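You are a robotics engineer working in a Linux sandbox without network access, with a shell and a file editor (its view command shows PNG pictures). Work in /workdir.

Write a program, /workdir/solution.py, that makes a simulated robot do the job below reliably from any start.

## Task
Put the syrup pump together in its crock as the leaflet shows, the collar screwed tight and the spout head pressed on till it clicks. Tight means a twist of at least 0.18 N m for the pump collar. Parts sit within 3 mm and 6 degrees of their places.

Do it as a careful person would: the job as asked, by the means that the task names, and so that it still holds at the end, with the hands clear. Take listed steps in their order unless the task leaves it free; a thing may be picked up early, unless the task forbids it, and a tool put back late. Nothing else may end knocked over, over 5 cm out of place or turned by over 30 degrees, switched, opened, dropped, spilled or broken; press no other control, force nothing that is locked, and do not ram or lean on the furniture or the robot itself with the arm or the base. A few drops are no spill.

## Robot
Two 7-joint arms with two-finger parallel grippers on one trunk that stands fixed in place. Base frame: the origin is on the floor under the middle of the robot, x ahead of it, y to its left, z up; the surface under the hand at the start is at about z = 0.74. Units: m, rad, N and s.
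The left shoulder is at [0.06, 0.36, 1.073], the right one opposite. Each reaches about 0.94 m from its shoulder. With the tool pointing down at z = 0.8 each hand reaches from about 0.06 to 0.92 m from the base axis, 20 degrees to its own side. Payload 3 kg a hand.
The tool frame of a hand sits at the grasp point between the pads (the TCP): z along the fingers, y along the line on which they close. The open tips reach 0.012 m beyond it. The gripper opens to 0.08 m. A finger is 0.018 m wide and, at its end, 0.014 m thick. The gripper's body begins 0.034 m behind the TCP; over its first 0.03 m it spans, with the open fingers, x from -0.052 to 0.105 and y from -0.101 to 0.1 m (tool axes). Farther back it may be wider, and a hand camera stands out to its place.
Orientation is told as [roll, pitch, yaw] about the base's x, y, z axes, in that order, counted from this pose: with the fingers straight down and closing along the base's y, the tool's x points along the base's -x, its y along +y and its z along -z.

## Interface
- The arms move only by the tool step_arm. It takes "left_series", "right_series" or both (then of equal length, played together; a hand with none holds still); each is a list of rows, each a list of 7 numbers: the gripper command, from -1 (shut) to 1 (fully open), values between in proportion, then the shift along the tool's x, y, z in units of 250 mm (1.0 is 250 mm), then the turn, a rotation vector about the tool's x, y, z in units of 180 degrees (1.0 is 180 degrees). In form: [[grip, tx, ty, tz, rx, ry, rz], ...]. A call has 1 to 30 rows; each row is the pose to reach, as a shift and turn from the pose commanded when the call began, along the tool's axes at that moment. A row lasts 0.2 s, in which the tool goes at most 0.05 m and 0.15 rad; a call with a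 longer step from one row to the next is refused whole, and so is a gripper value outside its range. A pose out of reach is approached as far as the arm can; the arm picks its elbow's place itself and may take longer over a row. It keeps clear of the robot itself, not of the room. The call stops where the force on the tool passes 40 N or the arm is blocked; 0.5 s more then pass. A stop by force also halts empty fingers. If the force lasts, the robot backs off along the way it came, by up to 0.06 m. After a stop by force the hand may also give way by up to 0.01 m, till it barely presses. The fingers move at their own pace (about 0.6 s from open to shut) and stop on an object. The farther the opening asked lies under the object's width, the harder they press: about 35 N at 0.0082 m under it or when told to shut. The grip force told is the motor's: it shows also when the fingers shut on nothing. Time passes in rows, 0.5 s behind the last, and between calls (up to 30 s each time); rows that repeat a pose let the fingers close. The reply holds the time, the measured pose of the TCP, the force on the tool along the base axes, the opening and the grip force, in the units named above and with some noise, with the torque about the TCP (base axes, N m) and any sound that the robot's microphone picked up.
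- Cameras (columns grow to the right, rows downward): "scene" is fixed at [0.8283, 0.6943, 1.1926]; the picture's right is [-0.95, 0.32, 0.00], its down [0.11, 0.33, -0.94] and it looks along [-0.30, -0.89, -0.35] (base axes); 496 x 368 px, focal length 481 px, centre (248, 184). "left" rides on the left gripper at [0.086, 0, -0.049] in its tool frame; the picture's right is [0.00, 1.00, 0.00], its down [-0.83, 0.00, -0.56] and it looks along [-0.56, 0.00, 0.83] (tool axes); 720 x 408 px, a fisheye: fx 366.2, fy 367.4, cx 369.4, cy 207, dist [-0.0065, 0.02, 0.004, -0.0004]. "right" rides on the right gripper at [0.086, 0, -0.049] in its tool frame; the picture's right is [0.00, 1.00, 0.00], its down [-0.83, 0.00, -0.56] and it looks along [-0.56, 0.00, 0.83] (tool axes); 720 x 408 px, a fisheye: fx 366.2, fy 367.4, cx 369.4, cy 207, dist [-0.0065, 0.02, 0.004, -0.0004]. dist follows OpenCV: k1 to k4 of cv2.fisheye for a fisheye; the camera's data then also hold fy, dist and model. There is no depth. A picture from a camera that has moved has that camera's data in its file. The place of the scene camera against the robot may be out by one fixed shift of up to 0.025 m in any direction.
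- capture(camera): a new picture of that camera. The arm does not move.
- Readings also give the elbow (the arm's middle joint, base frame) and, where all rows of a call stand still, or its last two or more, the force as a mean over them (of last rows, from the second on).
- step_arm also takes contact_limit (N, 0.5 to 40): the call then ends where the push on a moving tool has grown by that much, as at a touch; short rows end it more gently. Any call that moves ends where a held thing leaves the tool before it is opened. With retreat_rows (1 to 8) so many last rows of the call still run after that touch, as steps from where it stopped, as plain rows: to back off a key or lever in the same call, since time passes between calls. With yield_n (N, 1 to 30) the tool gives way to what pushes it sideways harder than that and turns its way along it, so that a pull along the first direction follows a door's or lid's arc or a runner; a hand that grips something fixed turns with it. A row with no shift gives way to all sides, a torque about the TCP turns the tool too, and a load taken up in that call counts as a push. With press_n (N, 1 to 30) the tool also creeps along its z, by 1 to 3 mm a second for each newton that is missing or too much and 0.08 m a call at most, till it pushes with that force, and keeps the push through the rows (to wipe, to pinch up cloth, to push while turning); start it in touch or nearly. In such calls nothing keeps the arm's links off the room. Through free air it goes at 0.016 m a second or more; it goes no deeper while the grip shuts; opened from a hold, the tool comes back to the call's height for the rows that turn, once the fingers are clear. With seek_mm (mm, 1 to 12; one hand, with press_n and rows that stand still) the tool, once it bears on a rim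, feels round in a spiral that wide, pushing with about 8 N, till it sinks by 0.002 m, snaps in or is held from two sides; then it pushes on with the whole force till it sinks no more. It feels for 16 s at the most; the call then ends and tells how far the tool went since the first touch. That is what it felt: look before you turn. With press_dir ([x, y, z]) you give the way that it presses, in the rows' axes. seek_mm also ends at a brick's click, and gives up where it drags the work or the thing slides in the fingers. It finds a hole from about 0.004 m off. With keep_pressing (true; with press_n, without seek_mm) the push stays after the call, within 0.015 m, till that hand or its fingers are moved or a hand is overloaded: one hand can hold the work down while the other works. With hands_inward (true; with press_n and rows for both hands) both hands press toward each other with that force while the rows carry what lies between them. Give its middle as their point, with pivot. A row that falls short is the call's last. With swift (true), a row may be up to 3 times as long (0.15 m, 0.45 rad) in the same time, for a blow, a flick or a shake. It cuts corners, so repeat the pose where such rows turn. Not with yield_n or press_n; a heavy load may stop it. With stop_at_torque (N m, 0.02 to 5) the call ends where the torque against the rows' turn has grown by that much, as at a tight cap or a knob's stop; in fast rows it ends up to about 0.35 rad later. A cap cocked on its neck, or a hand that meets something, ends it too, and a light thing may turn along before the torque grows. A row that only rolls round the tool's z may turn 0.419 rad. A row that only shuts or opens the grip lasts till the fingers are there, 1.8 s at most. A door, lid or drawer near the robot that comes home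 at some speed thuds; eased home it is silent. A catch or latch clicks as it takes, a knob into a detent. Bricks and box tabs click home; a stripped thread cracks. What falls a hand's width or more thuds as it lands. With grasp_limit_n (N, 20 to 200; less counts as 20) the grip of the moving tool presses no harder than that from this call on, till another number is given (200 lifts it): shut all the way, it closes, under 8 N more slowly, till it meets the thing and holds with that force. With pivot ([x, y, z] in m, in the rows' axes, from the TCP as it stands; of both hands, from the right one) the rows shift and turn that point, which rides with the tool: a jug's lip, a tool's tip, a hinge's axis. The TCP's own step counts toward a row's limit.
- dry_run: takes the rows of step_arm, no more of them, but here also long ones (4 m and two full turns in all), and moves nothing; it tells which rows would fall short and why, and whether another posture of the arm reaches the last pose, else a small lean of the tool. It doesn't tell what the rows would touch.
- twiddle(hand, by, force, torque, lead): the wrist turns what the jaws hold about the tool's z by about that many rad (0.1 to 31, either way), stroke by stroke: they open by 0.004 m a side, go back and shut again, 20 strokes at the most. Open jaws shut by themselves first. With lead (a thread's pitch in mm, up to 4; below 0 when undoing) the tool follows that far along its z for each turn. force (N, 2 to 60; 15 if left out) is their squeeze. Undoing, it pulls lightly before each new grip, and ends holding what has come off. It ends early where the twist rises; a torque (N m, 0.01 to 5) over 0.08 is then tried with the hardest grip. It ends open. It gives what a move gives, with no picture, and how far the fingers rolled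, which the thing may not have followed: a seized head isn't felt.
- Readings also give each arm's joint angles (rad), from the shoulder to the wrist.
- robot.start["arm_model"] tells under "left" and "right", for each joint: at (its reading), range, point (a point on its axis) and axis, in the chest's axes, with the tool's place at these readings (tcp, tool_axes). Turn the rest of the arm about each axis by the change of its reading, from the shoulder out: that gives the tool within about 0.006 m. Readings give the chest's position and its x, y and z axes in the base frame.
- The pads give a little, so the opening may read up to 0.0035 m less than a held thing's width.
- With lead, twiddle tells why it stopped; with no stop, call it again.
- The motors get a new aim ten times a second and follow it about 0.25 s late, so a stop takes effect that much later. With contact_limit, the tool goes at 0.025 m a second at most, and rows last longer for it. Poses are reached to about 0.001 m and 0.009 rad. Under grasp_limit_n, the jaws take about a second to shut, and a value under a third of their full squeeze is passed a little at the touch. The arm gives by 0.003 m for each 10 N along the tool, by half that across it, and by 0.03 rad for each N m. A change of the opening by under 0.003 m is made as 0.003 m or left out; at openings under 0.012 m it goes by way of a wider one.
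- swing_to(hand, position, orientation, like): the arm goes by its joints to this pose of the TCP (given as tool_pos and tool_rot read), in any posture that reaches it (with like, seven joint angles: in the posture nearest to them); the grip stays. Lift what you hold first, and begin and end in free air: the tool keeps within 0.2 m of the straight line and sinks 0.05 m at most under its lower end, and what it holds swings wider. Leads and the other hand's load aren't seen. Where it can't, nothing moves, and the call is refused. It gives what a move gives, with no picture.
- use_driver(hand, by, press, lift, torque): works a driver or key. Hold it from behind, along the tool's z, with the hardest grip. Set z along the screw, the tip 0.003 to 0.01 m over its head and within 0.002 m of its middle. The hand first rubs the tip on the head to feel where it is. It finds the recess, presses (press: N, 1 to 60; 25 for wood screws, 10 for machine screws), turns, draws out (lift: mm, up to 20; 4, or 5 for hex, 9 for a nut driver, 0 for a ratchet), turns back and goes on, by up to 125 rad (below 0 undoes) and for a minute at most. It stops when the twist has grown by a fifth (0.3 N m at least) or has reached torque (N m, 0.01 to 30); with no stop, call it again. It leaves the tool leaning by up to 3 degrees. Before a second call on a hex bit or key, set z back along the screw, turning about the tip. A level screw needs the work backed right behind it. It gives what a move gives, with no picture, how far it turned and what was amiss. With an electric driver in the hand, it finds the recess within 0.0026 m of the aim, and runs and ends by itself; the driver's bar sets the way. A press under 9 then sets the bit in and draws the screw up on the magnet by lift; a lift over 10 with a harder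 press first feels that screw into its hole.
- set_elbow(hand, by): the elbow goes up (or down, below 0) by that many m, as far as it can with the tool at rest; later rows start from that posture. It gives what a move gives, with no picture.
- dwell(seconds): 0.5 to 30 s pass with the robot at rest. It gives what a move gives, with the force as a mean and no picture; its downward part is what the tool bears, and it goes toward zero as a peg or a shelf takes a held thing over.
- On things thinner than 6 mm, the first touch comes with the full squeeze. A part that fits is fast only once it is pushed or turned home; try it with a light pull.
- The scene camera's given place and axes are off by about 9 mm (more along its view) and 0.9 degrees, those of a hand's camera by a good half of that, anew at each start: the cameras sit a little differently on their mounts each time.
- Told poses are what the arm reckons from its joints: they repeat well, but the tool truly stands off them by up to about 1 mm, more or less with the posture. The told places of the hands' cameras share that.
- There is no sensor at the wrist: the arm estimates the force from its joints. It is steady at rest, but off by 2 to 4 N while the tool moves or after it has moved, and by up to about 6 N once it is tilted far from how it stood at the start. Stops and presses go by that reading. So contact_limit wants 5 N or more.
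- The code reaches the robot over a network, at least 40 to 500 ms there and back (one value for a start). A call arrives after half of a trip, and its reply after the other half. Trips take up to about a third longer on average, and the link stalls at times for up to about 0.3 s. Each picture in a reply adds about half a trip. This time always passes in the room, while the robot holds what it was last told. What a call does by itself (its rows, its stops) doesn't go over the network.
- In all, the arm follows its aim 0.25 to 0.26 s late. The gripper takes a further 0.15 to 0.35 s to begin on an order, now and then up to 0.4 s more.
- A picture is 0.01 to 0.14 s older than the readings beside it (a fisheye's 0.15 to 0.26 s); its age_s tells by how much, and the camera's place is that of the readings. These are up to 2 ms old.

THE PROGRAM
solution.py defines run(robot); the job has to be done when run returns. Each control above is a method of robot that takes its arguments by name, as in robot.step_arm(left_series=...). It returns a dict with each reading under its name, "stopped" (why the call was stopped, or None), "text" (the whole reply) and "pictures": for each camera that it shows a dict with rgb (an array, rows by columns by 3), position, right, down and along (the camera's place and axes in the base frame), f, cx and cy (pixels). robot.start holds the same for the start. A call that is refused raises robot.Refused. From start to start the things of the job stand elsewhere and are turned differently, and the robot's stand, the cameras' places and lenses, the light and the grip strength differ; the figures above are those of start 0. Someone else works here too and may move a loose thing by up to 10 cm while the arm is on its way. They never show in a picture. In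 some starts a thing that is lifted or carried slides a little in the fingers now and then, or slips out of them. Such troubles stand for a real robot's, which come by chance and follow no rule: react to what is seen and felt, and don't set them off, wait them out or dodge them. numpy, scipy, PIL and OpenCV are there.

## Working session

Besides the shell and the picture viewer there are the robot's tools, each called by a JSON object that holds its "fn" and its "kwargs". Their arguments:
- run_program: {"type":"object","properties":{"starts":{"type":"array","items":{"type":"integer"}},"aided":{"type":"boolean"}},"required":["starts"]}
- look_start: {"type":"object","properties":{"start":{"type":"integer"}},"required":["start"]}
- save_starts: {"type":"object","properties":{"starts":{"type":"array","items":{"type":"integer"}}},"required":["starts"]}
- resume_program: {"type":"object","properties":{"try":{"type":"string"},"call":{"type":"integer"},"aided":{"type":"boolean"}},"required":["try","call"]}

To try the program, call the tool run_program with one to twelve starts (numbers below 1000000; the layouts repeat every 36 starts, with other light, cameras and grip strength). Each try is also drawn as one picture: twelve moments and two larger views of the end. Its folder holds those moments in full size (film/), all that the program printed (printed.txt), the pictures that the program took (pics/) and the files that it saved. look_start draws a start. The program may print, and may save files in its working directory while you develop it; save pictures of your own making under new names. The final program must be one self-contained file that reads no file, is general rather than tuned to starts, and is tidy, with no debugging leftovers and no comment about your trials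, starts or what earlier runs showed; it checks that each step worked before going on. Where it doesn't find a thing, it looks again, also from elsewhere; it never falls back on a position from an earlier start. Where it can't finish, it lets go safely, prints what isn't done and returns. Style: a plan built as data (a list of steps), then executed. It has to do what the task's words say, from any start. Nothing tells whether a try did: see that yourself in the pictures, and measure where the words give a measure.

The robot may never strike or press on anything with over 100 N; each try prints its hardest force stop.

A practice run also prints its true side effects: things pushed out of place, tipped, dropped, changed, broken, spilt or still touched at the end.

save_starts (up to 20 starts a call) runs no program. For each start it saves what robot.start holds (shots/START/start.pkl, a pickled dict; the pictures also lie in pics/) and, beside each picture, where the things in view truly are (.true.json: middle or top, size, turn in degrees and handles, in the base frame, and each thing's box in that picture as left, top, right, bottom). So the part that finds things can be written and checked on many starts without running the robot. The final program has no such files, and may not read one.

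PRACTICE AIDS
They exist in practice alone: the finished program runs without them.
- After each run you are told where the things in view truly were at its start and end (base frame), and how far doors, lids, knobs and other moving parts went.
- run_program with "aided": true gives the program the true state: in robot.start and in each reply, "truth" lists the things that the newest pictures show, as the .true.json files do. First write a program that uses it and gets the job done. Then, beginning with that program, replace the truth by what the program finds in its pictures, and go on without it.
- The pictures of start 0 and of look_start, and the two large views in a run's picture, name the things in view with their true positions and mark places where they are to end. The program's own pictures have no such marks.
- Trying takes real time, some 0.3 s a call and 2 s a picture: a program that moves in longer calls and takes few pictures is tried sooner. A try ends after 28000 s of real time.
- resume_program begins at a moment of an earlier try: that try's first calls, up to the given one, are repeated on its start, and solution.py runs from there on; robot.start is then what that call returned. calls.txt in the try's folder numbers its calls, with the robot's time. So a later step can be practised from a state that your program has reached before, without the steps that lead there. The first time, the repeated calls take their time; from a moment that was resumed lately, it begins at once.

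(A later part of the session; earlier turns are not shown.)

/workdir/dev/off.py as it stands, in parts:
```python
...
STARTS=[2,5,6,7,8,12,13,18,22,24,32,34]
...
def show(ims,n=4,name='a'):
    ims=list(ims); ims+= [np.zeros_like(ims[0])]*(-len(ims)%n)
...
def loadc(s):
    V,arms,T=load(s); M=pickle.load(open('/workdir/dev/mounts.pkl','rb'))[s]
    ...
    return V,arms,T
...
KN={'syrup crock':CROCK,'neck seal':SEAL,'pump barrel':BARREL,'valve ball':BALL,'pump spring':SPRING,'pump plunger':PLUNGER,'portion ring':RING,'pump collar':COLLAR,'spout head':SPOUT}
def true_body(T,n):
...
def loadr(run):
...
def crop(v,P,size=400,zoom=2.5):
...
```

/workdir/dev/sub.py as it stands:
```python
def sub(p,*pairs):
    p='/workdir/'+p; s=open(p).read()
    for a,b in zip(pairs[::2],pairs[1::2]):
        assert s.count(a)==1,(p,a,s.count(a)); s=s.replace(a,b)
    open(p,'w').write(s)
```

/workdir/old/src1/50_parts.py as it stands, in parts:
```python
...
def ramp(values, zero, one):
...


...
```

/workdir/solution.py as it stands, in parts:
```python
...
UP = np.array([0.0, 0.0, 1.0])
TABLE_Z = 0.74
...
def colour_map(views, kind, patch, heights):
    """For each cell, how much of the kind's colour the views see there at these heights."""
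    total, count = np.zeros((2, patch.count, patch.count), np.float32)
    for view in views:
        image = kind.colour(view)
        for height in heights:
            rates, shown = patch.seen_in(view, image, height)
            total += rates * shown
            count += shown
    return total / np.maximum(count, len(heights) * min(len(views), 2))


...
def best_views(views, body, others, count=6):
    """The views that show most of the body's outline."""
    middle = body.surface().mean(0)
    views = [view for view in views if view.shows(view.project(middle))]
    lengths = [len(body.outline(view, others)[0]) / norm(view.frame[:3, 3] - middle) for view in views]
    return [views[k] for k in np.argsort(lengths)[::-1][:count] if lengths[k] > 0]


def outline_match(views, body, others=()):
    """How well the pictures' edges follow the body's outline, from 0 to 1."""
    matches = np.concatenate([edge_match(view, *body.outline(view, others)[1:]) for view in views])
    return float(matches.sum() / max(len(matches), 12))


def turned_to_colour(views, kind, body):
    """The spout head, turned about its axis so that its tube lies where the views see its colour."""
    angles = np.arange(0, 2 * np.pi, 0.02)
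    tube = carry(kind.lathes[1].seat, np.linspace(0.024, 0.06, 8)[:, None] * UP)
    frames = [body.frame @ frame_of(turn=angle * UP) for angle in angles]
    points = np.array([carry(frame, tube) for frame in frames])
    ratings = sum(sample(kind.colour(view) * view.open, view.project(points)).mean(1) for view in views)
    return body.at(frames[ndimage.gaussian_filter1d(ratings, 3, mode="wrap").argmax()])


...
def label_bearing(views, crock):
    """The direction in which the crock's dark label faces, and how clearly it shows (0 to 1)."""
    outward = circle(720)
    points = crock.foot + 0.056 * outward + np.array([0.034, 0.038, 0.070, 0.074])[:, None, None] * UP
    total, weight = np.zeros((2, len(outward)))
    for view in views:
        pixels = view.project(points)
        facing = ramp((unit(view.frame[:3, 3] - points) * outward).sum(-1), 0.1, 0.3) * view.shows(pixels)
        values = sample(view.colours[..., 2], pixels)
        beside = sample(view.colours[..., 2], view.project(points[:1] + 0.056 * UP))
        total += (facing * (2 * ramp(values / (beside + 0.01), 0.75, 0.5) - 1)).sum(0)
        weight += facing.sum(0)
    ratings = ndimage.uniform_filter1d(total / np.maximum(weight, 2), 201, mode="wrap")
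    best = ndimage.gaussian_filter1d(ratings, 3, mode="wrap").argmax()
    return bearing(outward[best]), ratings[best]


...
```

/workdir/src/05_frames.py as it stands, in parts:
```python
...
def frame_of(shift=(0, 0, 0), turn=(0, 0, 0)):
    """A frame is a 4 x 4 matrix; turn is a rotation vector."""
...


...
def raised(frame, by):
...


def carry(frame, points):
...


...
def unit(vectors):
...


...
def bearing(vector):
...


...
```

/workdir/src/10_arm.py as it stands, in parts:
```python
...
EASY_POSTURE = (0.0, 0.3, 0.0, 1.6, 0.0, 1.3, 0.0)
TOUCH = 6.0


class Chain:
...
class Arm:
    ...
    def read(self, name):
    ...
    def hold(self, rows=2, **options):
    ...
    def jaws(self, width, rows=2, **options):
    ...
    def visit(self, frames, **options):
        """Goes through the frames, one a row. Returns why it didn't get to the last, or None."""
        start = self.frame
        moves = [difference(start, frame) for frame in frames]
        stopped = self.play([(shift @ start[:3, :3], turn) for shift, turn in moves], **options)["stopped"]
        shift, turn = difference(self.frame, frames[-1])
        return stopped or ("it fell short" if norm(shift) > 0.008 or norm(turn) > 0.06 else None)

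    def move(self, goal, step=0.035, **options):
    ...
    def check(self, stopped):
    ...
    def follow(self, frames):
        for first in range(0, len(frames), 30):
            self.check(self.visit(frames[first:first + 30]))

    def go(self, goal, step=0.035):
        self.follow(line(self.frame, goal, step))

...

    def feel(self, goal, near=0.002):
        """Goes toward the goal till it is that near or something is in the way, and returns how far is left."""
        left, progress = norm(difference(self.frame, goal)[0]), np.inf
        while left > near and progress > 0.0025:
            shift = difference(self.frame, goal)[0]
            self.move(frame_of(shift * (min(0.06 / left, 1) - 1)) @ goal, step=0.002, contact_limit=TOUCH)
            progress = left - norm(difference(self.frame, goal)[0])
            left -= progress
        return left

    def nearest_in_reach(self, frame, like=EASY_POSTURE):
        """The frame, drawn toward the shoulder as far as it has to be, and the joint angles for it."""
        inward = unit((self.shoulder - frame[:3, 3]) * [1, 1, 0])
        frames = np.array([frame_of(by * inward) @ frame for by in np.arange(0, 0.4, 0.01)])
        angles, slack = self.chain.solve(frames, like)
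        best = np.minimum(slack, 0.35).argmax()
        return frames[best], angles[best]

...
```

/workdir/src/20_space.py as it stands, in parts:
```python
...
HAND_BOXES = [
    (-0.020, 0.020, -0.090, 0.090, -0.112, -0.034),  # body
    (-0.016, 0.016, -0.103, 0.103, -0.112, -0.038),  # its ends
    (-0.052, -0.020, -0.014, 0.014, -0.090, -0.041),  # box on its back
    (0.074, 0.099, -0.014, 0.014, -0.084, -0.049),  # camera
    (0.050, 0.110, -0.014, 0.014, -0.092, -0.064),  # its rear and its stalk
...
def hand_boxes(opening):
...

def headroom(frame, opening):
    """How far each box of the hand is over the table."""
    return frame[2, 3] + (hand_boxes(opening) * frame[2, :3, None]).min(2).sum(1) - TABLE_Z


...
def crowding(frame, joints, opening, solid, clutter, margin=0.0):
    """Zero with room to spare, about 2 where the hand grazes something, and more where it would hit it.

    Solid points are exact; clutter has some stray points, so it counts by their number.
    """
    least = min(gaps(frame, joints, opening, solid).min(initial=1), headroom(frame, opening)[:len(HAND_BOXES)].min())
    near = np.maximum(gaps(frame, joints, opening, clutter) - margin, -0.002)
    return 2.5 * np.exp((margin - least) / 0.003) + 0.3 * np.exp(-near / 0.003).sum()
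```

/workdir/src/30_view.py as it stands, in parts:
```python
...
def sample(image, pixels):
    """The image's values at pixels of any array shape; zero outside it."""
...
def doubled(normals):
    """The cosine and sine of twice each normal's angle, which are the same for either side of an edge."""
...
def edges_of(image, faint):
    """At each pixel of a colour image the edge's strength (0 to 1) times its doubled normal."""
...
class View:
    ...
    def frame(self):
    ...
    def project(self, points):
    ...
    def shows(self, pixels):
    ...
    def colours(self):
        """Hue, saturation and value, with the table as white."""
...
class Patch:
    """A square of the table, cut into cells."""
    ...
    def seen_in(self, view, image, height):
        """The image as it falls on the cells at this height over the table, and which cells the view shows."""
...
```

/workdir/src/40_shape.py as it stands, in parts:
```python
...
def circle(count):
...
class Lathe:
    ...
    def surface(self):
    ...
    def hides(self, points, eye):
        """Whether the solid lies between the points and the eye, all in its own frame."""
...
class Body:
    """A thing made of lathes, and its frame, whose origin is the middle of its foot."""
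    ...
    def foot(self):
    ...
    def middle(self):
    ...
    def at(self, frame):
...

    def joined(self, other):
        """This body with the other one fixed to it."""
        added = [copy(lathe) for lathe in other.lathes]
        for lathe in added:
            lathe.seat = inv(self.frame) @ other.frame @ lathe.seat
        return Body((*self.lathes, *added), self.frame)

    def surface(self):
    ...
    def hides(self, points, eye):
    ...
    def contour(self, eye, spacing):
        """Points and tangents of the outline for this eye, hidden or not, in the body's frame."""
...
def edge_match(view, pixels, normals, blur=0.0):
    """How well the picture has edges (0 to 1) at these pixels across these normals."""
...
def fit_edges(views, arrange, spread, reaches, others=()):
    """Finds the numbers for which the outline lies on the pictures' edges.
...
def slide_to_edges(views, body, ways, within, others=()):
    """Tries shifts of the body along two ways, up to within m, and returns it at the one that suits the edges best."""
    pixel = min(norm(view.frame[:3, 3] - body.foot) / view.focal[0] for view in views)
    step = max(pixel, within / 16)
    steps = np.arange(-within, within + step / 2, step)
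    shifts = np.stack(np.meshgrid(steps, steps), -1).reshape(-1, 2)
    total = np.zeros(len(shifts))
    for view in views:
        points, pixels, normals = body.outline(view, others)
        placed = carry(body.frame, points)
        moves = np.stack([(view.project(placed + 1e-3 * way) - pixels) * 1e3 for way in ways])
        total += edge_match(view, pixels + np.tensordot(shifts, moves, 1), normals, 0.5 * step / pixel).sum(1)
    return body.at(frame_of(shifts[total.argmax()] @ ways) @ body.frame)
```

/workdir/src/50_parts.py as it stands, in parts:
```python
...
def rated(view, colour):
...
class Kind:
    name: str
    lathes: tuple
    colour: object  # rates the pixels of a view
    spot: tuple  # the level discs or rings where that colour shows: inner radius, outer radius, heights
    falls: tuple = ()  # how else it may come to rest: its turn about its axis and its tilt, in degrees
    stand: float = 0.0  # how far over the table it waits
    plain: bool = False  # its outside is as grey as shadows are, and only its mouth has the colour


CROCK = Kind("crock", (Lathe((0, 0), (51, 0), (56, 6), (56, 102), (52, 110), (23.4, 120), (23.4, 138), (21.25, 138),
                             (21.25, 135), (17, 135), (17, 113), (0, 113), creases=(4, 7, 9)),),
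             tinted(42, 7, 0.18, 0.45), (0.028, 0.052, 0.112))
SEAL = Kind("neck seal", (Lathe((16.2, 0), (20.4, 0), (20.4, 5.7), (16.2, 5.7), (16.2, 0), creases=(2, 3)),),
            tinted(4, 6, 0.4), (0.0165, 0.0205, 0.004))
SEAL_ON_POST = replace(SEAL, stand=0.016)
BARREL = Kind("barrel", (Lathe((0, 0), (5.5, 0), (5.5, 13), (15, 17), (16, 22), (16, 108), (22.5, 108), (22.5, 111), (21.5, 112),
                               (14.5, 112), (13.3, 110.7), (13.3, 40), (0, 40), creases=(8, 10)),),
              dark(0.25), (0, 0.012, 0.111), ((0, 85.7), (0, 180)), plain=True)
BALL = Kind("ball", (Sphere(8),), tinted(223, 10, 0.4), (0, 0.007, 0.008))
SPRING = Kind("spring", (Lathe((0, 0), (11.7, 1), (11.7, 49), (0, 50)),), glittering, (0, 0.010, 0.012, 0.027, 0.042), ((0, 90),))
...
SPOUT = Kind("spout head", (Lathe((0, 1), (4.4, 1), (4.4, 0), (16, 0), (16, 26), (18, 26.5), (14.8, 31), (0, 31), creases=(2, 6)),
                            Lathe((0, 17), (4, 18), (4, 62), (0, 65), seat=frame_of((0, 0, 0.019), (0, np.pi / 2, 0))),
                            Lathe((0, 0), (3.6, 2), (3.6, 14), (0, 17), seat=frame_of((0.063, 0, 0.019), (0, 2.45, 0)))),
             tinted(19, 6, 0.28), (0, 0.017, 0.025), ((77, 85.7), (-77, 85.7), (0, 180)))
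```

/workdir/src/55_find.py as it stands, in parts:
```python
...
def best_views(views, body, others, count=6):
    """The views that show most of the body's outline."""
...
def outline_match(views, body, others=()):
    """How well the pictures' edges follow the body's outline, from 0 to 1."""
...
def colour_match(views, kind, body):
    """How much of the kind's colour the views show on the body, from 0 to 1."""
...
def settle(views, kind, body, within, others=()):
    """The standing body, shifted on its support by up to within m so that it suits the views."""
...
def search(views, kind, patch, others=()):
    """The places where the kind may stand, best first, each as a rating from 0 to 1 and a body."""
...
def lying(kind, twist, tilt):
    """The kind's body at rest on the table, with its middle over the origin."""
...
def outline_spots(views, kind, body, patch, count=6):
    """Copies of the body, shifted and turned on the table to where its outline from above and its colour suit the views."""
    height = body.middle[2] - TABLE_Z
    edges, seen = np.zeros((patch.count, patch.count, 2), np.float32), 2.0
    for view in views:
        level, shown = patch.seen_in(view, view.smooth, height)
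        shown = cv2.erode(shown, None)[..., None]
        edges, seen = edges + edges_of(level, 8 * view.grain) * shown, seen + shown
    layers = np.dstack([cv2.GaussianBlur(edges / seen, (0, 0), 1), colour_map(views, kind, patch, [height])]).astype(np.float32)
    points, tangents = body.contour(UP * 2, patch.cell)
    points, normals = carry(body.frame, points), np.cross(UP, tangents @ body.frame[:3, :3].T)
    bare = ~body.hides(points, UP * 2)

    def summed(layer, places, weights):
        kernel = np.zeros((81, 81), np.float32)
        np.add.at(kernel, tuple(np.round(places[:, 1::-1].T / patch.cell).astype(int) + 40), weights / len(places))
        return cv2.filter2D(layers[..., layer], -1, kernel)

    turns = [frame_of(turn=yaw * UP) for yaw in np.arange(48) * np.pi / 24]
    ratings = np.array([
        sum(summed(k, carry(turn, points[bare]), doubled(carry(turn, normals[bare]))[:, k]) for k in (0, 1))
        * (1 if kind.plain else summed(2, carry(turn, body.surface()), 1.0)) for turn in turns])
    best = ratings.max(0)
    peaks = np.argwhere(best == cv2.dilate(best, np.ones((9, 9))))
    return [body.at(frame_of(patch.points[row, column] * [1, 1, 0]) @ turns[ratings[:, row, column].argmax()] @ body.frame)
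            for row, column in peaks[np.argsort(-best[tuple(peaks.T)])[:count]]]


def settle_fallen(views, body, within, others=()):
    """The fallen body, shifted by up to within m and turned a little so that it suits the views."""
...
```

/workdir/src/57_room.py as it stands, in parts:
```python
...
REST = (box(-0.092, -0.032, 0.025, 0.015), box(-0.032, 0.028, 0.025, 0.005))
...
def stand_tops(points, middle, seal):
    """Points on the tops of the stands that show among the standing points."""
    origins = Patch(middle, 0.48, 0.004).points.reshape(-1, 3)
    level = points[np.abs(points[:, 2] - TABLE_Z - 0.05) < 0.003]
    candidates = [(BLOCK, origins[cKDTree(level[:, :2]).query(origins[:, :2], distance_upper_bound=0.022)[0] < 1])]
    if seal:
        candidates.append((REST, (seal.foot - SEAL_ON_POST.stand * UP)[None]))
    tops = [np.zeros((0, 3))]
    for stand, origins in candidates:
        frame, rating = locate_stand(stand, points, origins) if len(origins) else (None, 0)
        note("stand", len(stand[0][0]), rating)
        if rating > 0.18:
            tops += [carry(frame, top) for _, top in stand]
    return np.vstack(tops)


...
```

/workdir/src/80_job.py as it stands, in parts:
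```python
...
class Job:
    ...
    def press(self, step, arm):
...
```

View /workdir/pics/a.png

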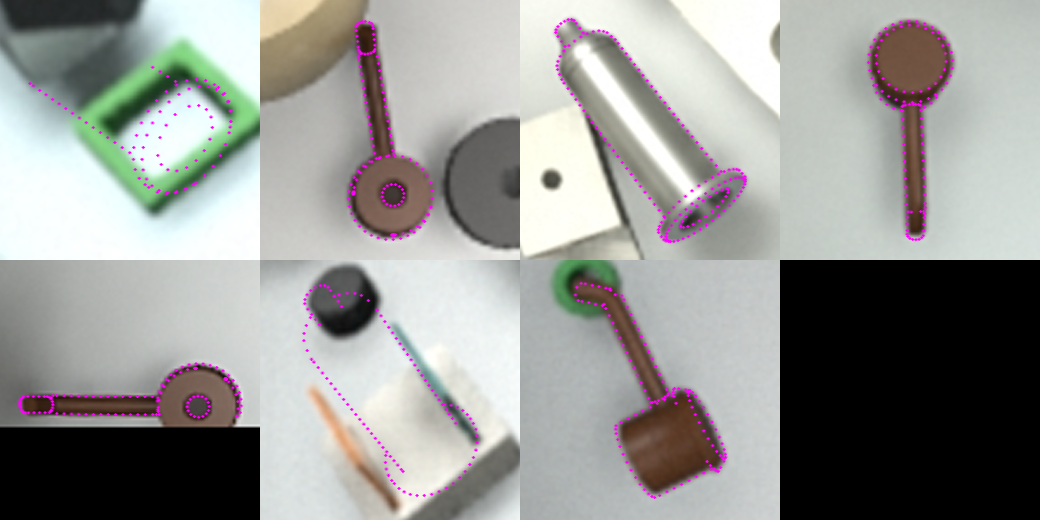

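```bash
cd /workdir; cat > dev/f2.py <<'E'
exec(open('/workdir/dev/off.py').read())
for run,sl in (('033_start9',slice(70,82)),('039_start12',slice(-12,None)),('039_start5',slice(-12,None))):
    V,a,N=loadr(run); V=V[sl]; T=V[-1].d['T']; t=T['pump barrel']
    crock=true_body(T,'syrup crock'); P=Patch(crock.foot,0.55,0.002)
    S=outline_spots(V,BARREL,lying(BARREL,0,85.7),P,30)
    d=[norm(b.middle[:2]-t['centre'][:2])*1e3 for b in S]; print(np.round(d))
    for b,x in zip(S,d):
        if x<40:
            for yaw in (0,np.pi):
                c=b.at(frame_of(b.middle, yaw * UP) @ frame_of(-b.middle) @ b.frame); near=best_views(V,c,(crock,)); c=settle_fallen(near,c,0.008,(crock,)); print(round(x),len(near),outline_match(near,c),norm(c.middle[:2]-t['centre'][:2]))
    print([round(float(v.shows(v.project(np.array(t['centre']))))) for v in V], [round(v.grain,2) for v in V])
E
python3 dev/f2.py
```

```text
[413. 342. 479. 444. 436. 414. 125. 415. 494.  52. 512. 118. 231. 523. 395. 345. 322. 303. 393.  17. 212. 484. 531. 451. 490.  78.  67. 266.  62. 383.]
17 6 0.4818334039188354 0.003885346530681043
17 6 0.12649039900512515 0.02021882836707314
[1, 1, 0, 0, 1, 1, 1, 1, 0, 0, 1, 0] [1.27, 1.25, 0.94, 1.14, 1.21, 1.23, 1.53, 1.54, 1.39, 1.42, 1.47, 1.41]
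[304. 602.  94. 324. 294. 389. 274. 305. 150. 188. 353. 170.  84. 344.  46. 360. 412. 383. 604. 203. 589. 348. 617. 373.  53. 360.  94. 329. 331. 204.]
[0, 0, 1, 0, 0, 0, 0, 0, 1, 0, 0, 0] [1.61, 1.66, 1.61, 1.61, 1.55, 1.6, 1.58, 1.62, 1.55, 1.56, 1.58, 1.56]
[ 39.   3. 112. 382. 380. 393.  58. 366.  82. 365. 325.  58.  79. 323. 108. 135.  58. 375. 235. 307. 327. 100. 426. 370.  34.  76. 313.  98. 415. 348.]
39 6 0.21950637636361847 0.03846133329375852
39 6 0.15537921867603088 0.039090356139415486
3 6 0.6357679881335511 0.000769413196175898
3 6 0.31986302612995476 0.0032236229334695232
34 6 0.2358719193704996 0.02613441854489504
34 6 0.3343219295826099 0.02160268974820091
[0, 1, 1, 1, 1, 0, 0, 1, 1, 1, 0, 1] [1.32, 1.4, 1.36, 1.34, 1.34, 1.25, 1.52, 1.49, 1.5, 1.54, 1.51, 1.49]
```

```bash
cd /workdir; python3 - <<'E'
import sys; sys.path.insert(0,'dev')
from sub import sub
sub('src/55_find.py','''    points, tangents = body.contour(UP * 2, patch.cell)
    points, normals = carry(body.frame, points), np.cross(UP, tangents @ body.frame[:3, :3].T)
    bare = ~body.hides(points, UP * 2)
''','''    points, tangents = body.contour(UP * 2, patch.cell)
    if kind.plain and body.tilt < 2:  # a shiny tube is streaked all over along its axis
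        points = np.vstack([points, body.lathes[0].surface])
        tangents = np.vstack([tangents, np.tile(UP, (len(points) - len(tangents), 1))])
    points, normals = carry(body.frame, points), np.cross(UP, tangents @ body.frame[:3, :3].T)
    bare = ~body.hides(points, UP * 2)
''','edges_of(level, 8 * view.grain)','edges_of(level, 5 * view.grain)')
sub('dev/f2.py','settle_fallen(near,c,0.008,','settle_fallen(near,c,0.016,',',P,30)',',P,12)','x<40','x<25',"""    print([round(float(v.shows""","""    #print([round(float(v.shows""")
E
python3 dev/f2.py
```

```text
[  2. 480. 530. 425. 447. 458. 498. 359. 439. 417. 417. 199.]
2 6 0.6501082125008302 0.0007353575040020438
2 6 0.208505105909045 0.0005697508706949902
[321. 344.  16.   4. 277. 382. 605. 313. 300. 684. 389. 566.]
16 2 0.24530313267754775 0.01669918228033566
16 2 0.6311186329419279 0.007319259699486015
4 2 0.7175388459246603 0.002205926540589799
4 2 0.24648816006869453 0.0207645675511424
[ 42.  34.  18.  31.  30.   3. 383. 411. 331. 360. 274. 303.]
18 6 0.25431061538105787 0.006786081768288397
18 6 0.3123297067673172 0.006644413224357425
3 6 0.6357073995532997 0.0007696569320595923
3 6 0.33399128130656885 0.020401538491711887
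```

```bash
cd /workdir; grep -h inspect runs/033_start{4,3,27}/log.txt | sed 's/ || T.*err/ err/; s/, / /g' | cut -c1-110; python3 - <<'E'
exec(open('/workdir/dev/off.py').read())
import re
ims=[]
for run in ('033_start4','033_start27'):
    V,a,N=loadr(run)
    for n in N:
        if 'inspect' in n and any(k in n for k in('seal','barrel','ball','spring')):
            v=V[int(re.search(r'v(\d+)',n)[1])]; c=v.d['T']['syrup crock']['centre']; ims.append(crop(v,[c[0],c[1],0.88],300,2.3))
show(ims,4)
E
```

```text
[192|286|v35] inspect neck seal 0.5145 [0.2 -0.2 1.5] [0.3 -0.1 0.0] err [-0.1 1.5 -0.5]
[236|359|v42] inspect barrel 0.6761 [0.1 -0.1 1.2] [-0.1 0.3 0.0] err [-0.0 -0.8 -0.3]
[279|424|v49] inspect ball 0 [0.0 0.0 0.0] [0.0 0.0 0.0] err [0.7 0.7 -2.0]
[323|496|v56] inspect spring 0 [0.0 0.0 0.0] [0.0 0.0 0.0] err [-0.4 -0.1 -2.0]
[363|558|v63] inspect plunger 0.8244 [0.4 -0.9 0.7] [-0.0 0.2 0.0] err [0.1 -1.4 -0.8]
[422|784|v70] inspect collar 0.6874 [-0.0 -0.1 0.8] [-0.0 0.2 -0.0] err [-0.2 -0.1 -0.8]
[536|946|v93] inspect portion ring 0.726 [0.4 0.3 -0.0] [-0.6 -0.2 0.0] err [0.5 1.8 -1.5]
[588|1030|v101] inspect spout head 0.5859 [0.0 0.3 0.5] [0.0 -0.1 0.5] err [0.1 0.8 1.1] dyaw 0.0
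[189|278|v35] inspect neck seal 0.5687 [-0.6 0.2 1.7] [-1.0 0.1 -0.0] err [0.1 -0.5 -0.3]
[311|458|v59] inspect barrel 0.6289 [0.1 0.1 1.6] [-0.3 0.5 0.0] err [0.6 -0.7 0.1]
[353|518|v66] inspect ball 0 [0.0 0.0 0.0] [0.0 0.0 0.0] err [-0.4 0.4 -2.0]
[396|584|v73] inspect spring 0 [0.0 0.0 0.0] [0.0 0.0 0.0] err [-0.3 -0.9 -2.0]
[438|648|v80] inspect plunger 0.5458 [-0.3 -0.0 0.6] [-0.4 0.3 -0.0] err [-0.5 0.5 -0.9]
[499|898|v87] inspect collar 0.7027 [0.2 0.2 -0.6] [0.6 -0.2 0.0] err [0.1 0.7 -0.2]
[544|968|v94] inspect portion ring 0.6261 [-0.3983 -1.0734 1.1911] [-0.6 -0.8 -0.0] err [-0.2 0.0 0.7]
[197|273|v37] inspect neck seal 0.6461 [0.1 0.3 0.7] [0.6 1.2 0.0] err [0.9 0.2 -1.3]
[241|341|v44] inspect barrel 0.5725 [0.2 -0.5 0.4] [0.2 0.3 0.0] err [1.1 -0.1 -0.1]
[282|397|v51] inspect ball 0 [0.0 0.0 0.0] [0.0 0.0 0.0] err [-0.0 0.2 -1.0]
[324|458|v58] inspect spring 0 [0.0 0.0 0.0] [0.0 0.0 0.0] err [-0.1 0.2 -1.0]
```

View /workdir/pics/a.png

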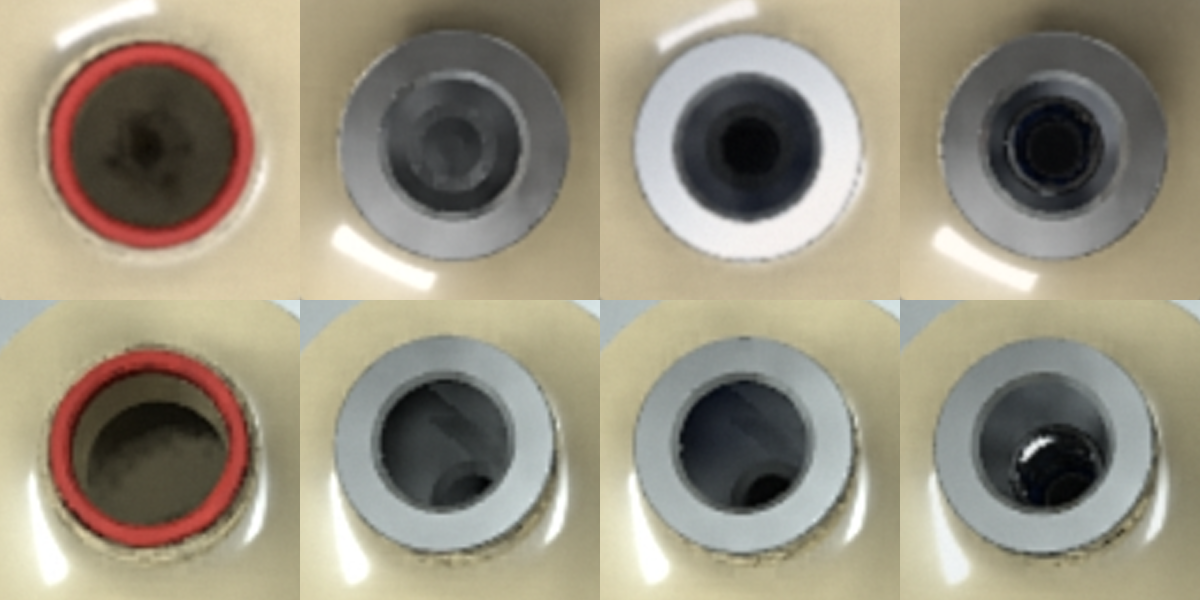

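```bash
cd /workdir; python3 - <<'E'
exec(open('/workdir/dev/off.py').read())
import re
for run in ('033_start4','033_start27','033_start3'):
    V,a,N=loadr(run)
    for n in N:
        if 'inspect' in n and any(k in n for k in('barrel','ball','spring')):
            v=V[int(re.search(r'v(\d+)',n)[1])]; c=v.d['T']['syrup crock']['centre']
            barrel=Body(BARREL.lathes,frame_of((c[0],c[1],0.7745))); barrel=settle([v],BARREL,barrel,0.003)
            def col(r,z): return sample(v.smooth,v.project(barrel.foot+np.array(r)[:,None,None]*circle(40)+z*UP)).reshape(-1,3).mean(0)
            m,f=col([.003,.006,.009,.0115],0.111),col([.017,.019],0.112)
            sp=Body(SPRING.lathes,frame_of(barrel.foot+0.0265*UP)); b=col([.002,.004],0.029)
            print(run[4:],n.split()[2],'off',np.round(norm((v.frame[:3,3]-barrel.foot)[:2]),3),'mouth',m.round(1),'blue',np.log(m[2]/m[0]*f[0]/f[2]).round(2),'dark',(b.mean()/m.mean()).round(2),'spring',round(outline_match([v],sp,(barrel,)),2), round(float(colour_match([v],SPRING,sp)),2))
E
```

```text
start4 barrel off 0.001 mouth [58.6 60.4 61.2] blue 0.05 dark 0.9 spring 0.16 0.04
start4 ball off 0.0 mouth [28.5 30.6 34.7] blue 0.18 dark 0.27 spring 0.12 0.0
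start4 spring off 0.001 mouth [32.6 34.3 37.4] blue 0.15 dark 0.32 spring 0.63 0.01
start27 barrel off 0.041 mouth [48.6 52.9 52.8] blue 0.03 dark 2.05 spring 0.1 0.08
start27 ball off 0.04 mouth [40.5 45.3 49.5] blue 0.15 dark 1.83 spring 0.16 0.07
start27 spring off 0.04 mouth [43.5 47.2 48.7] blue 0.06 dark 1.74 spring 0.47 0.13
start3 barrel off 0.05 mouth [37.8 38.5 36.8] blue 0.0 dark 3.81 spring -0.12 0.05
start3 ball off 0.049 mouth [29.  30.6 33. ] blue 0.16 dark 4.48 spring 0.03 0.03
start3 spring off 0.049 mouth [46.6 47.7 47.8] blue 0.06 dark 2.95 spring 0.25 0.14
```

```bash
cd /workdir; python3 - <<'E'
import sys; sys.path.insert(0,'dev')
from sub import sub
sub('src/10_arm.py','''        for first in range(0, len(frames), 30):
            self.check(self.visit(frames[first:first + 30]))
''','''        for first in range(0, len(frames), 30):
            part = frames[first:first + 30]
            stopped = self.visit(part)
            self.check(self.move(part[-1]) if stopped == FELL_SHORT else stopped)
''','("it fell short" if','(FELL_SHORT if','TOUCH = 6.0\n','TOUCH = 6.0\nFELL_SHORT = "it fell short"\n',
'''    def feel(self, goal, near=0.002):''','''    def feel(self, goal, near=0.002, force=TOUCH):''','contact_limit=TOUCH','contact_limit=force',
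'''    def nearest_in_reach(''','''    def press(self, force, rows=8):
        return self.hold(rows, press_n=force, press_dir=(-UP @ self.frame[:3, :3]).tolist())

    def let_go(self, width):
        self.move(raised(self.frame, 0.001))
        self.jaws(max(width, self.opening), 3)
        self.move(raised(self.frame, 0.01), step=0.005)
        self.go(raised(self.frame, 0.05), step=0.015)

    def nearest_in_reach(''')
sub('src/20_space.py','''def headroom(frame, opening):
    """How far each box of the hand is over the table."""
    return frame[2, 3] + (hand_boxes(opening) * frame[2, :3, None]).min(2).sum(1) - TABLE_Z
''','''def headroom(frame, boxes):
    """How far the lowest of these boxes of the hand is over the table."""
    return frame[2, 3] + (boxes * frame[2, :3, None]).min(2).sum(1).min() - TABLE_Z
''','headroom(frame, opening)[:len(HAND_BOXES)].min())','headroom(frame, hand_boxes(opening)[:len(HAND_BOXES)]))')
sub('src/40_shape.py','''    """Tries shifts of the body along two ways, up''','''    """Tries shifts of the body along these ways, up''','np.stack(np.meshgrid(steps, steps), -1).reshape(-1, 2)','np.stack(np.meshgrid(*[steps] * len(ways)), -1).reshape(-1, len(ways))',
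'''    def joined(self, other):''','''    def moved(self, shift=(0, 0, 0), turn=(0, 0, 0)):
        """The body, turned about its middle and shifted, both in base axes."""
        return self.at(frame_of(self.middle + shift, turn) @ frame_of(-self.middle) @ self.frame)

    def joined(self, other):''',
'return body.at(frame_of(shifts[total.argmax()] @ ways) @ body.frame)','return body.moved(shifts[total.argmax()] @ ways)')
sub('src/50_parts.py','''    falls: tuple = ()  # how else it may come to rest: its turn about its axis and its tilt, in degrees
    stand: float = 0.0  # how far over the table it waits
''','''    falls: tuple = ()  # how else it may come to rest: its turn about its axis and its tilt, in degrees
    stands: tuple = (0.0,)  # how far over the table it may stand
''','''(0.0165, 0.0205, 0.004))
SEAL_ON_POST = replace(SEAL, stand=0.016)
''','''(0.0165, 0.0205, 0.004), ((0, 18), (0, 35), (0, 60)), (0.0, POST))
''','((0, 85.7), (0, 180)), plain','((0, 85.7),), plain','CROCK = Kind(','POST = 0.016  # the height at which the seal waits on its post\nCROCK = Kind(')
sub('src/57_room.py','''    if seal:
        candidates.append((REST, (seal.foot - SEAL_ON_POST.stand * UP)[None]))''','''    if seal and on_post(seal):
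        candidates.append((REST, np.array([[*seal.foot[:2], TABLE_Z]])))''')
E
cat > src/55_find.py <<'E'
# ---------------------------------------------------------------- finding things

LEVEL = np.eye(3)[:2]
TOPPLED = 0.9


def on_post(seal):
    return seal.tilt < 0.12 and abs(seal.foot[2] - TABLE_Z - POST) < 0.004


def colour_map(views, kind, patch, heights):
    """For each cell, how much of the kind's colour the views see there at these heights."""
    total, count = np.zeros((2, patch.count, patch.count), np.float32)
    for view in views:
        for height in heights:
            rates, shown = patch.seen_in(view, rated(view, kind.colour), height)
            total += rates * shown
            count += shown
    return total / np.maximum(count, len(heights) * min(len(views), 2))


def standing_spots(views, kind, stand, patch, count=6):
    """Bodies that stand at this height where the kind's colour shows in the kind's size."""
    inner, outer, *heights = kind.spot
    steps = np.arange(-int((outer + 0.016) / patch.cell), int((outer + 0.016) / patch.cell) + 1) * patch.cell
    radii = np.hypot(*np.meshgrid(steps, steps))
    inside = (radii >= inner) & (radii <= outer)
    outside = (radii > outer + 0.005) & (radii < outer + 0.016) | (radii < inner - 0.005)
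    ratings = cv2.filter2D(colour_map(views, kind, patch, stand + np.array(heights)), -1, inside / inside.sum() - outside / outside.sum())
    peaks = (ratings == cv2.dilate(ratings, inside.astype(np.uint8) | (radii < inner + 0.006))) & (ratings > 0.15)
    return [Body(kind.lathes, frame_of(foot + stand * UP)) for foot in patch.points[peaks][np.argsort(-ratings[peaks])[:count]]]


def fallen_spots(views, kind, fall, patch, count=6):
    """Bodies that lie on the table in this way, where their outline from above and their colour suit the views."""
    body = Body(kind.lathes, frame_of(turn=(0, np.radians(fall[1]), 0)) @ frame_of(turn=np.radians(fall[0]) * UP))
    body = body.moved((*-body.middle[:2], TABLE_Z - body.surface()[:, 2].min()))
    height = body.middle[2] - TABLE_Z
    edges, seen = np.zeros((patch.count, patch.count, 2), np.float32), 2.0
    for view in views:
        level, shown = patch.seen_in(view, view.smooth, height)
        shown = cv2.erode(shown, None)[..., None]
        edges, seen = edges + edges_of(level, 5 * view.grain) * shown, seen + shown
    layers = np.dstack([cv2.GaussianBlur(edges / seen, (0, 0), 1), colour_map(views, kind, patch, [height])]).astype(np.float32)
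    points, tangents = body.contour(2 * UP, patch.cell)
    if kind.plain:  # a shiny tube is streaked all over along its axis
        points = np.vstack([points, body.lathes[0].surface])
        tangents = np.vstack([tangents, np.tile(UP, (len(points) - len(tangents), 1))])
    bare = ~body.hides(carry(body.frame, points), 2 * UP)

    def summed(layer, places, weights):
        kernel = np.zeros((81, 81), np.float32)
        np.add.at(kernel, tuple(np.round(places[:, 1::-1].T / patch.cell).astype(int) + 40), weights / len(places))
        return cv2.filter2D(layers[..., layer], -1, kernel)

    def rate(turned):
        normals = doubled(np.cross(UP, tangents[bare] @ turned.frame[:3, :3].T))
        outline = sum(summed(k, carry(turned.frame, points[bare]), normals[:, k]) for k in (0, 1))
        return outline if kind.plain else outline * summed(2, turned.surface(), 1.0)

    bodies = [body.moved(turn=yaw * UP) for yaw in np.arange(48) * np.pi / 24]
    ratings = np.array([rate(turned) for turned in bodies])
    best = ratings.max(0)
    peaks = np.argwhere((best == cv2.dilate(best, np.ones((19, 19)))) & (best > 0.1 * best.max()))
    return [bodies[ratings[:, row, column].argmax()].moved(patch.points[row, column] * [1, 1, 0], yaw * UP)
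            for row, column in peaks[np.argsort(-best[tuple(peaks.T)])[:count]] for yaw in (0, np.pi)]


def best_views(views, body, others, count=6):
    """The views that show most of the body's outline."""
    views = [view for view in views if view.shows(view.project(body.middle))]
    lengths = [len(body.outline(view, others)[0]) / norm(view.frame[:3, 3] - body.middle) for view in views]
    return [views[k] for k in np.argsort(lengths)[::-1][:count] if lengths[k] > 0]


def outline_match(views, body, others=()):
    """How well the pictures' edges follow the body's outline, from 0 to 1."""
    matches = np.concatenate([edge_match(view, *body.outline(view, others)[1:]) for view in views])
    return float(matches.sum() / max(len(matches), 12))


def likeness(views, kind, body, others=()):
    """How well both the body's outline and the kind's colour suit the views, from 0 to 1."""
    pixels = np.array([view.project(body.surface()) for view in views])
    coloured = sum(sample(rated(view, kind.colour), at).sum() for view, at in zip(views, pixels))
    shown = sum(view.shows(at).sum() for view, at in zip(views, pixels))
    return outline_match(views, body, others) * (1 if kind.plain else ramp(coloured / max(shown, 1), 0, 0.4))


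def turned_to_colour(views, body):
    """The spout head, turned about its axis so that its tube lies where the views see its colour."""
    tube = carry(SPOUT.lathes[1].seat, np.linspace(0.024, 0.06, 8)[:, None] * UP)
    frames = [body.frame @ frame_of(turn=angle * UP) for angle in np.arange(0, 2 * np.pi, 0.02)]
    points = np.array([carry(frame, tube) for frame in frames])
    ratings = sum(sample(rated(view, SPOUT.colour), view.project(points)).mean(1) for view in views)
    return body.at(frames[ndimage.gaussian_filter1d(ratings, 3, mode="wrap").argmax()])


def fit_pose(views, kind, body, others=(), free=False):
    """The body, moved a little on its support so that it suits the views; if free, also lifted and tipped."""
    yaw = 0.05 if kind is SPOUT or body.tilt > 0.2 else 0.0
    spread = np.array([0.002, 0.002, 0.002 * free, 0.03 * free, 0.03 * free, yaw])
    return fit_edges(views, lambda n: body.moved(n[:3], n[3:]), spread, (8, 5, 3, 2, 2) if free else (4, 2, 2), others)[0]


def settle(views, kind, body, within, others=()):
    """The body, shifted on its support by up to within m so that it suits the views."""
    if kind is SPOUT and body.tilt < TOPPLED:
        body = turned_to_colour(views, body.at(slide_to_edges(views, Body(body.lathes[:1], body.frame), LEVEL, within, others).frame))
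    else:
        body = slide_to_edges(views, body, LEVEL, within, others)
    return fit_pose(views, kind, body, others)


def search(views, kind, patch, others=(), fallen=False):
    """The places where the kind may stand, or also lie, best first, each as a rating from 0 to 1 and a body."""
    bodies = [body for stand in kind.stands for body in standing_spots(views, kind, stand, patch)]
    bodies += [body for fall in kind.falls if fallen for body in fallen_spots(views, kind, fall, patch)]
    found = []
    for body in bodies:
        near = best_views(views, body, others)
        if near:
            body = settle(near, kind, body, 0.016 if kind.plain and body.tilt > TOPPLED else 0.008, others)
            found.append((likeness(near, kind, body, others) * min(len(near), 2) / 2, body))
    return sorted(found, key=lambda entry: -entry[0])


def label_bearing(views, crock):
    """The direction in which the crock's dark label faces, and how clearly it shows (0 to 1)."""
    outward = circle(720)
    points = crock.foot + 0.056 * outward + np.array([0.034, 0.038, 0.070, 0.074])[:, None, None] * UP
    total, weight = np.zeros((2, len(outward)))
    for view in views:
        pixels = view.project(points)
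        facing = ramp((unit(view.frame[:3, 3] - points) * outward).sum(-1), 0.1, 0.3) * view.shows(pixels)
        values = sample(view.colours[..., 2], pixels)
        beside = sample(view.colours[..., 2], view.project(points[:1] + 0.056 * UP))
        total += (facing * (2 * ramp(values / (beside + 0.01), 0.75, 0.5) - 1)).sum(0)
        weight += facing.sum(0)
    ratings = ndimage.uniform_filter1d(total / np.maximum(weight, 2), 201, mode="wrap")
    best = ndimage.gaussian_filter1d(ratings, 3, mode="wrap").argmax()
    return bearing(outward[best]), ratings[best]


def blue_cast(view, barrel):
    """How much bluer the barrel's mouth is than its flange. The ball itself lies too deep to be lit, but it tints the wall."""
    mouth, flange = (sample(view.smooth, view.project(carry(barrel.frame, np.multiply.outer(radii, circle(40)) + 0.111 * UP))).mean((0, 1)) + 1
                     for radii in ((0.003, 0.006, 0.009, 0.0115), (0.017, 0.019)))
    return np.log(mouth[2] / mouth[0] * flange[0] / flange[2])
E
cat > dev/f3.py <<'E'
exec(open('/workdir/dev/off.py').read())
from collections import defaultdict
R=defaultdict(list)
for s in STARTS[::1]:
    V,arms,T=loadc(s); V=V[:24] if len(V)>24 else V
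    crock=true_body(T,'syrup crock'); P=Patch(crock.foot,0.45,0.002)
    for n,kind in KN.items():
        F=search(V if kind is not CROCK else V[:2],kind,P if kind is not CROCK else Patch((0.6,0),0.55,0.004),(crock,) if kind is not CROCK else ()); t=true_body(T,n)
        ok=[norm(b.foot-t.foot)<(0.004 if kind is not CROCK else 0.012) for _,b in F]
        R[n].append(f"{max([m for (m,_),o in zip(F,ok) if o],default=0):.2f}/{max([m for (m,_),o in zip(F,ok) if not o],default=0):.2f}".replace('0.','.'))
for n in R: print(n[-6:],*R[n])
E
python3 dev/f3.py
```

```text
Traceback (most recent call last):
  File "/workdir/dev/f3.py", line 1, in <module>
    exec(open('/workdir/dev/off.py').read())
    ~~~~^^^^^^^^^^^^^^^^^^^^^^^^^^^^^^^^^^^^
  File "<string>", line 3, in <module>
  File "/workdir/src/60_plan.py", line 18, in <module>
    Step(SEAL_ON_POST, tips=0.001, gape=0.058, width=0.018, seat=0.0, short=0.001, finish="lay aside"),
         ^^^^^^^^^^^^
NameError: name 'SEAL_ON_POST' is not defined
```

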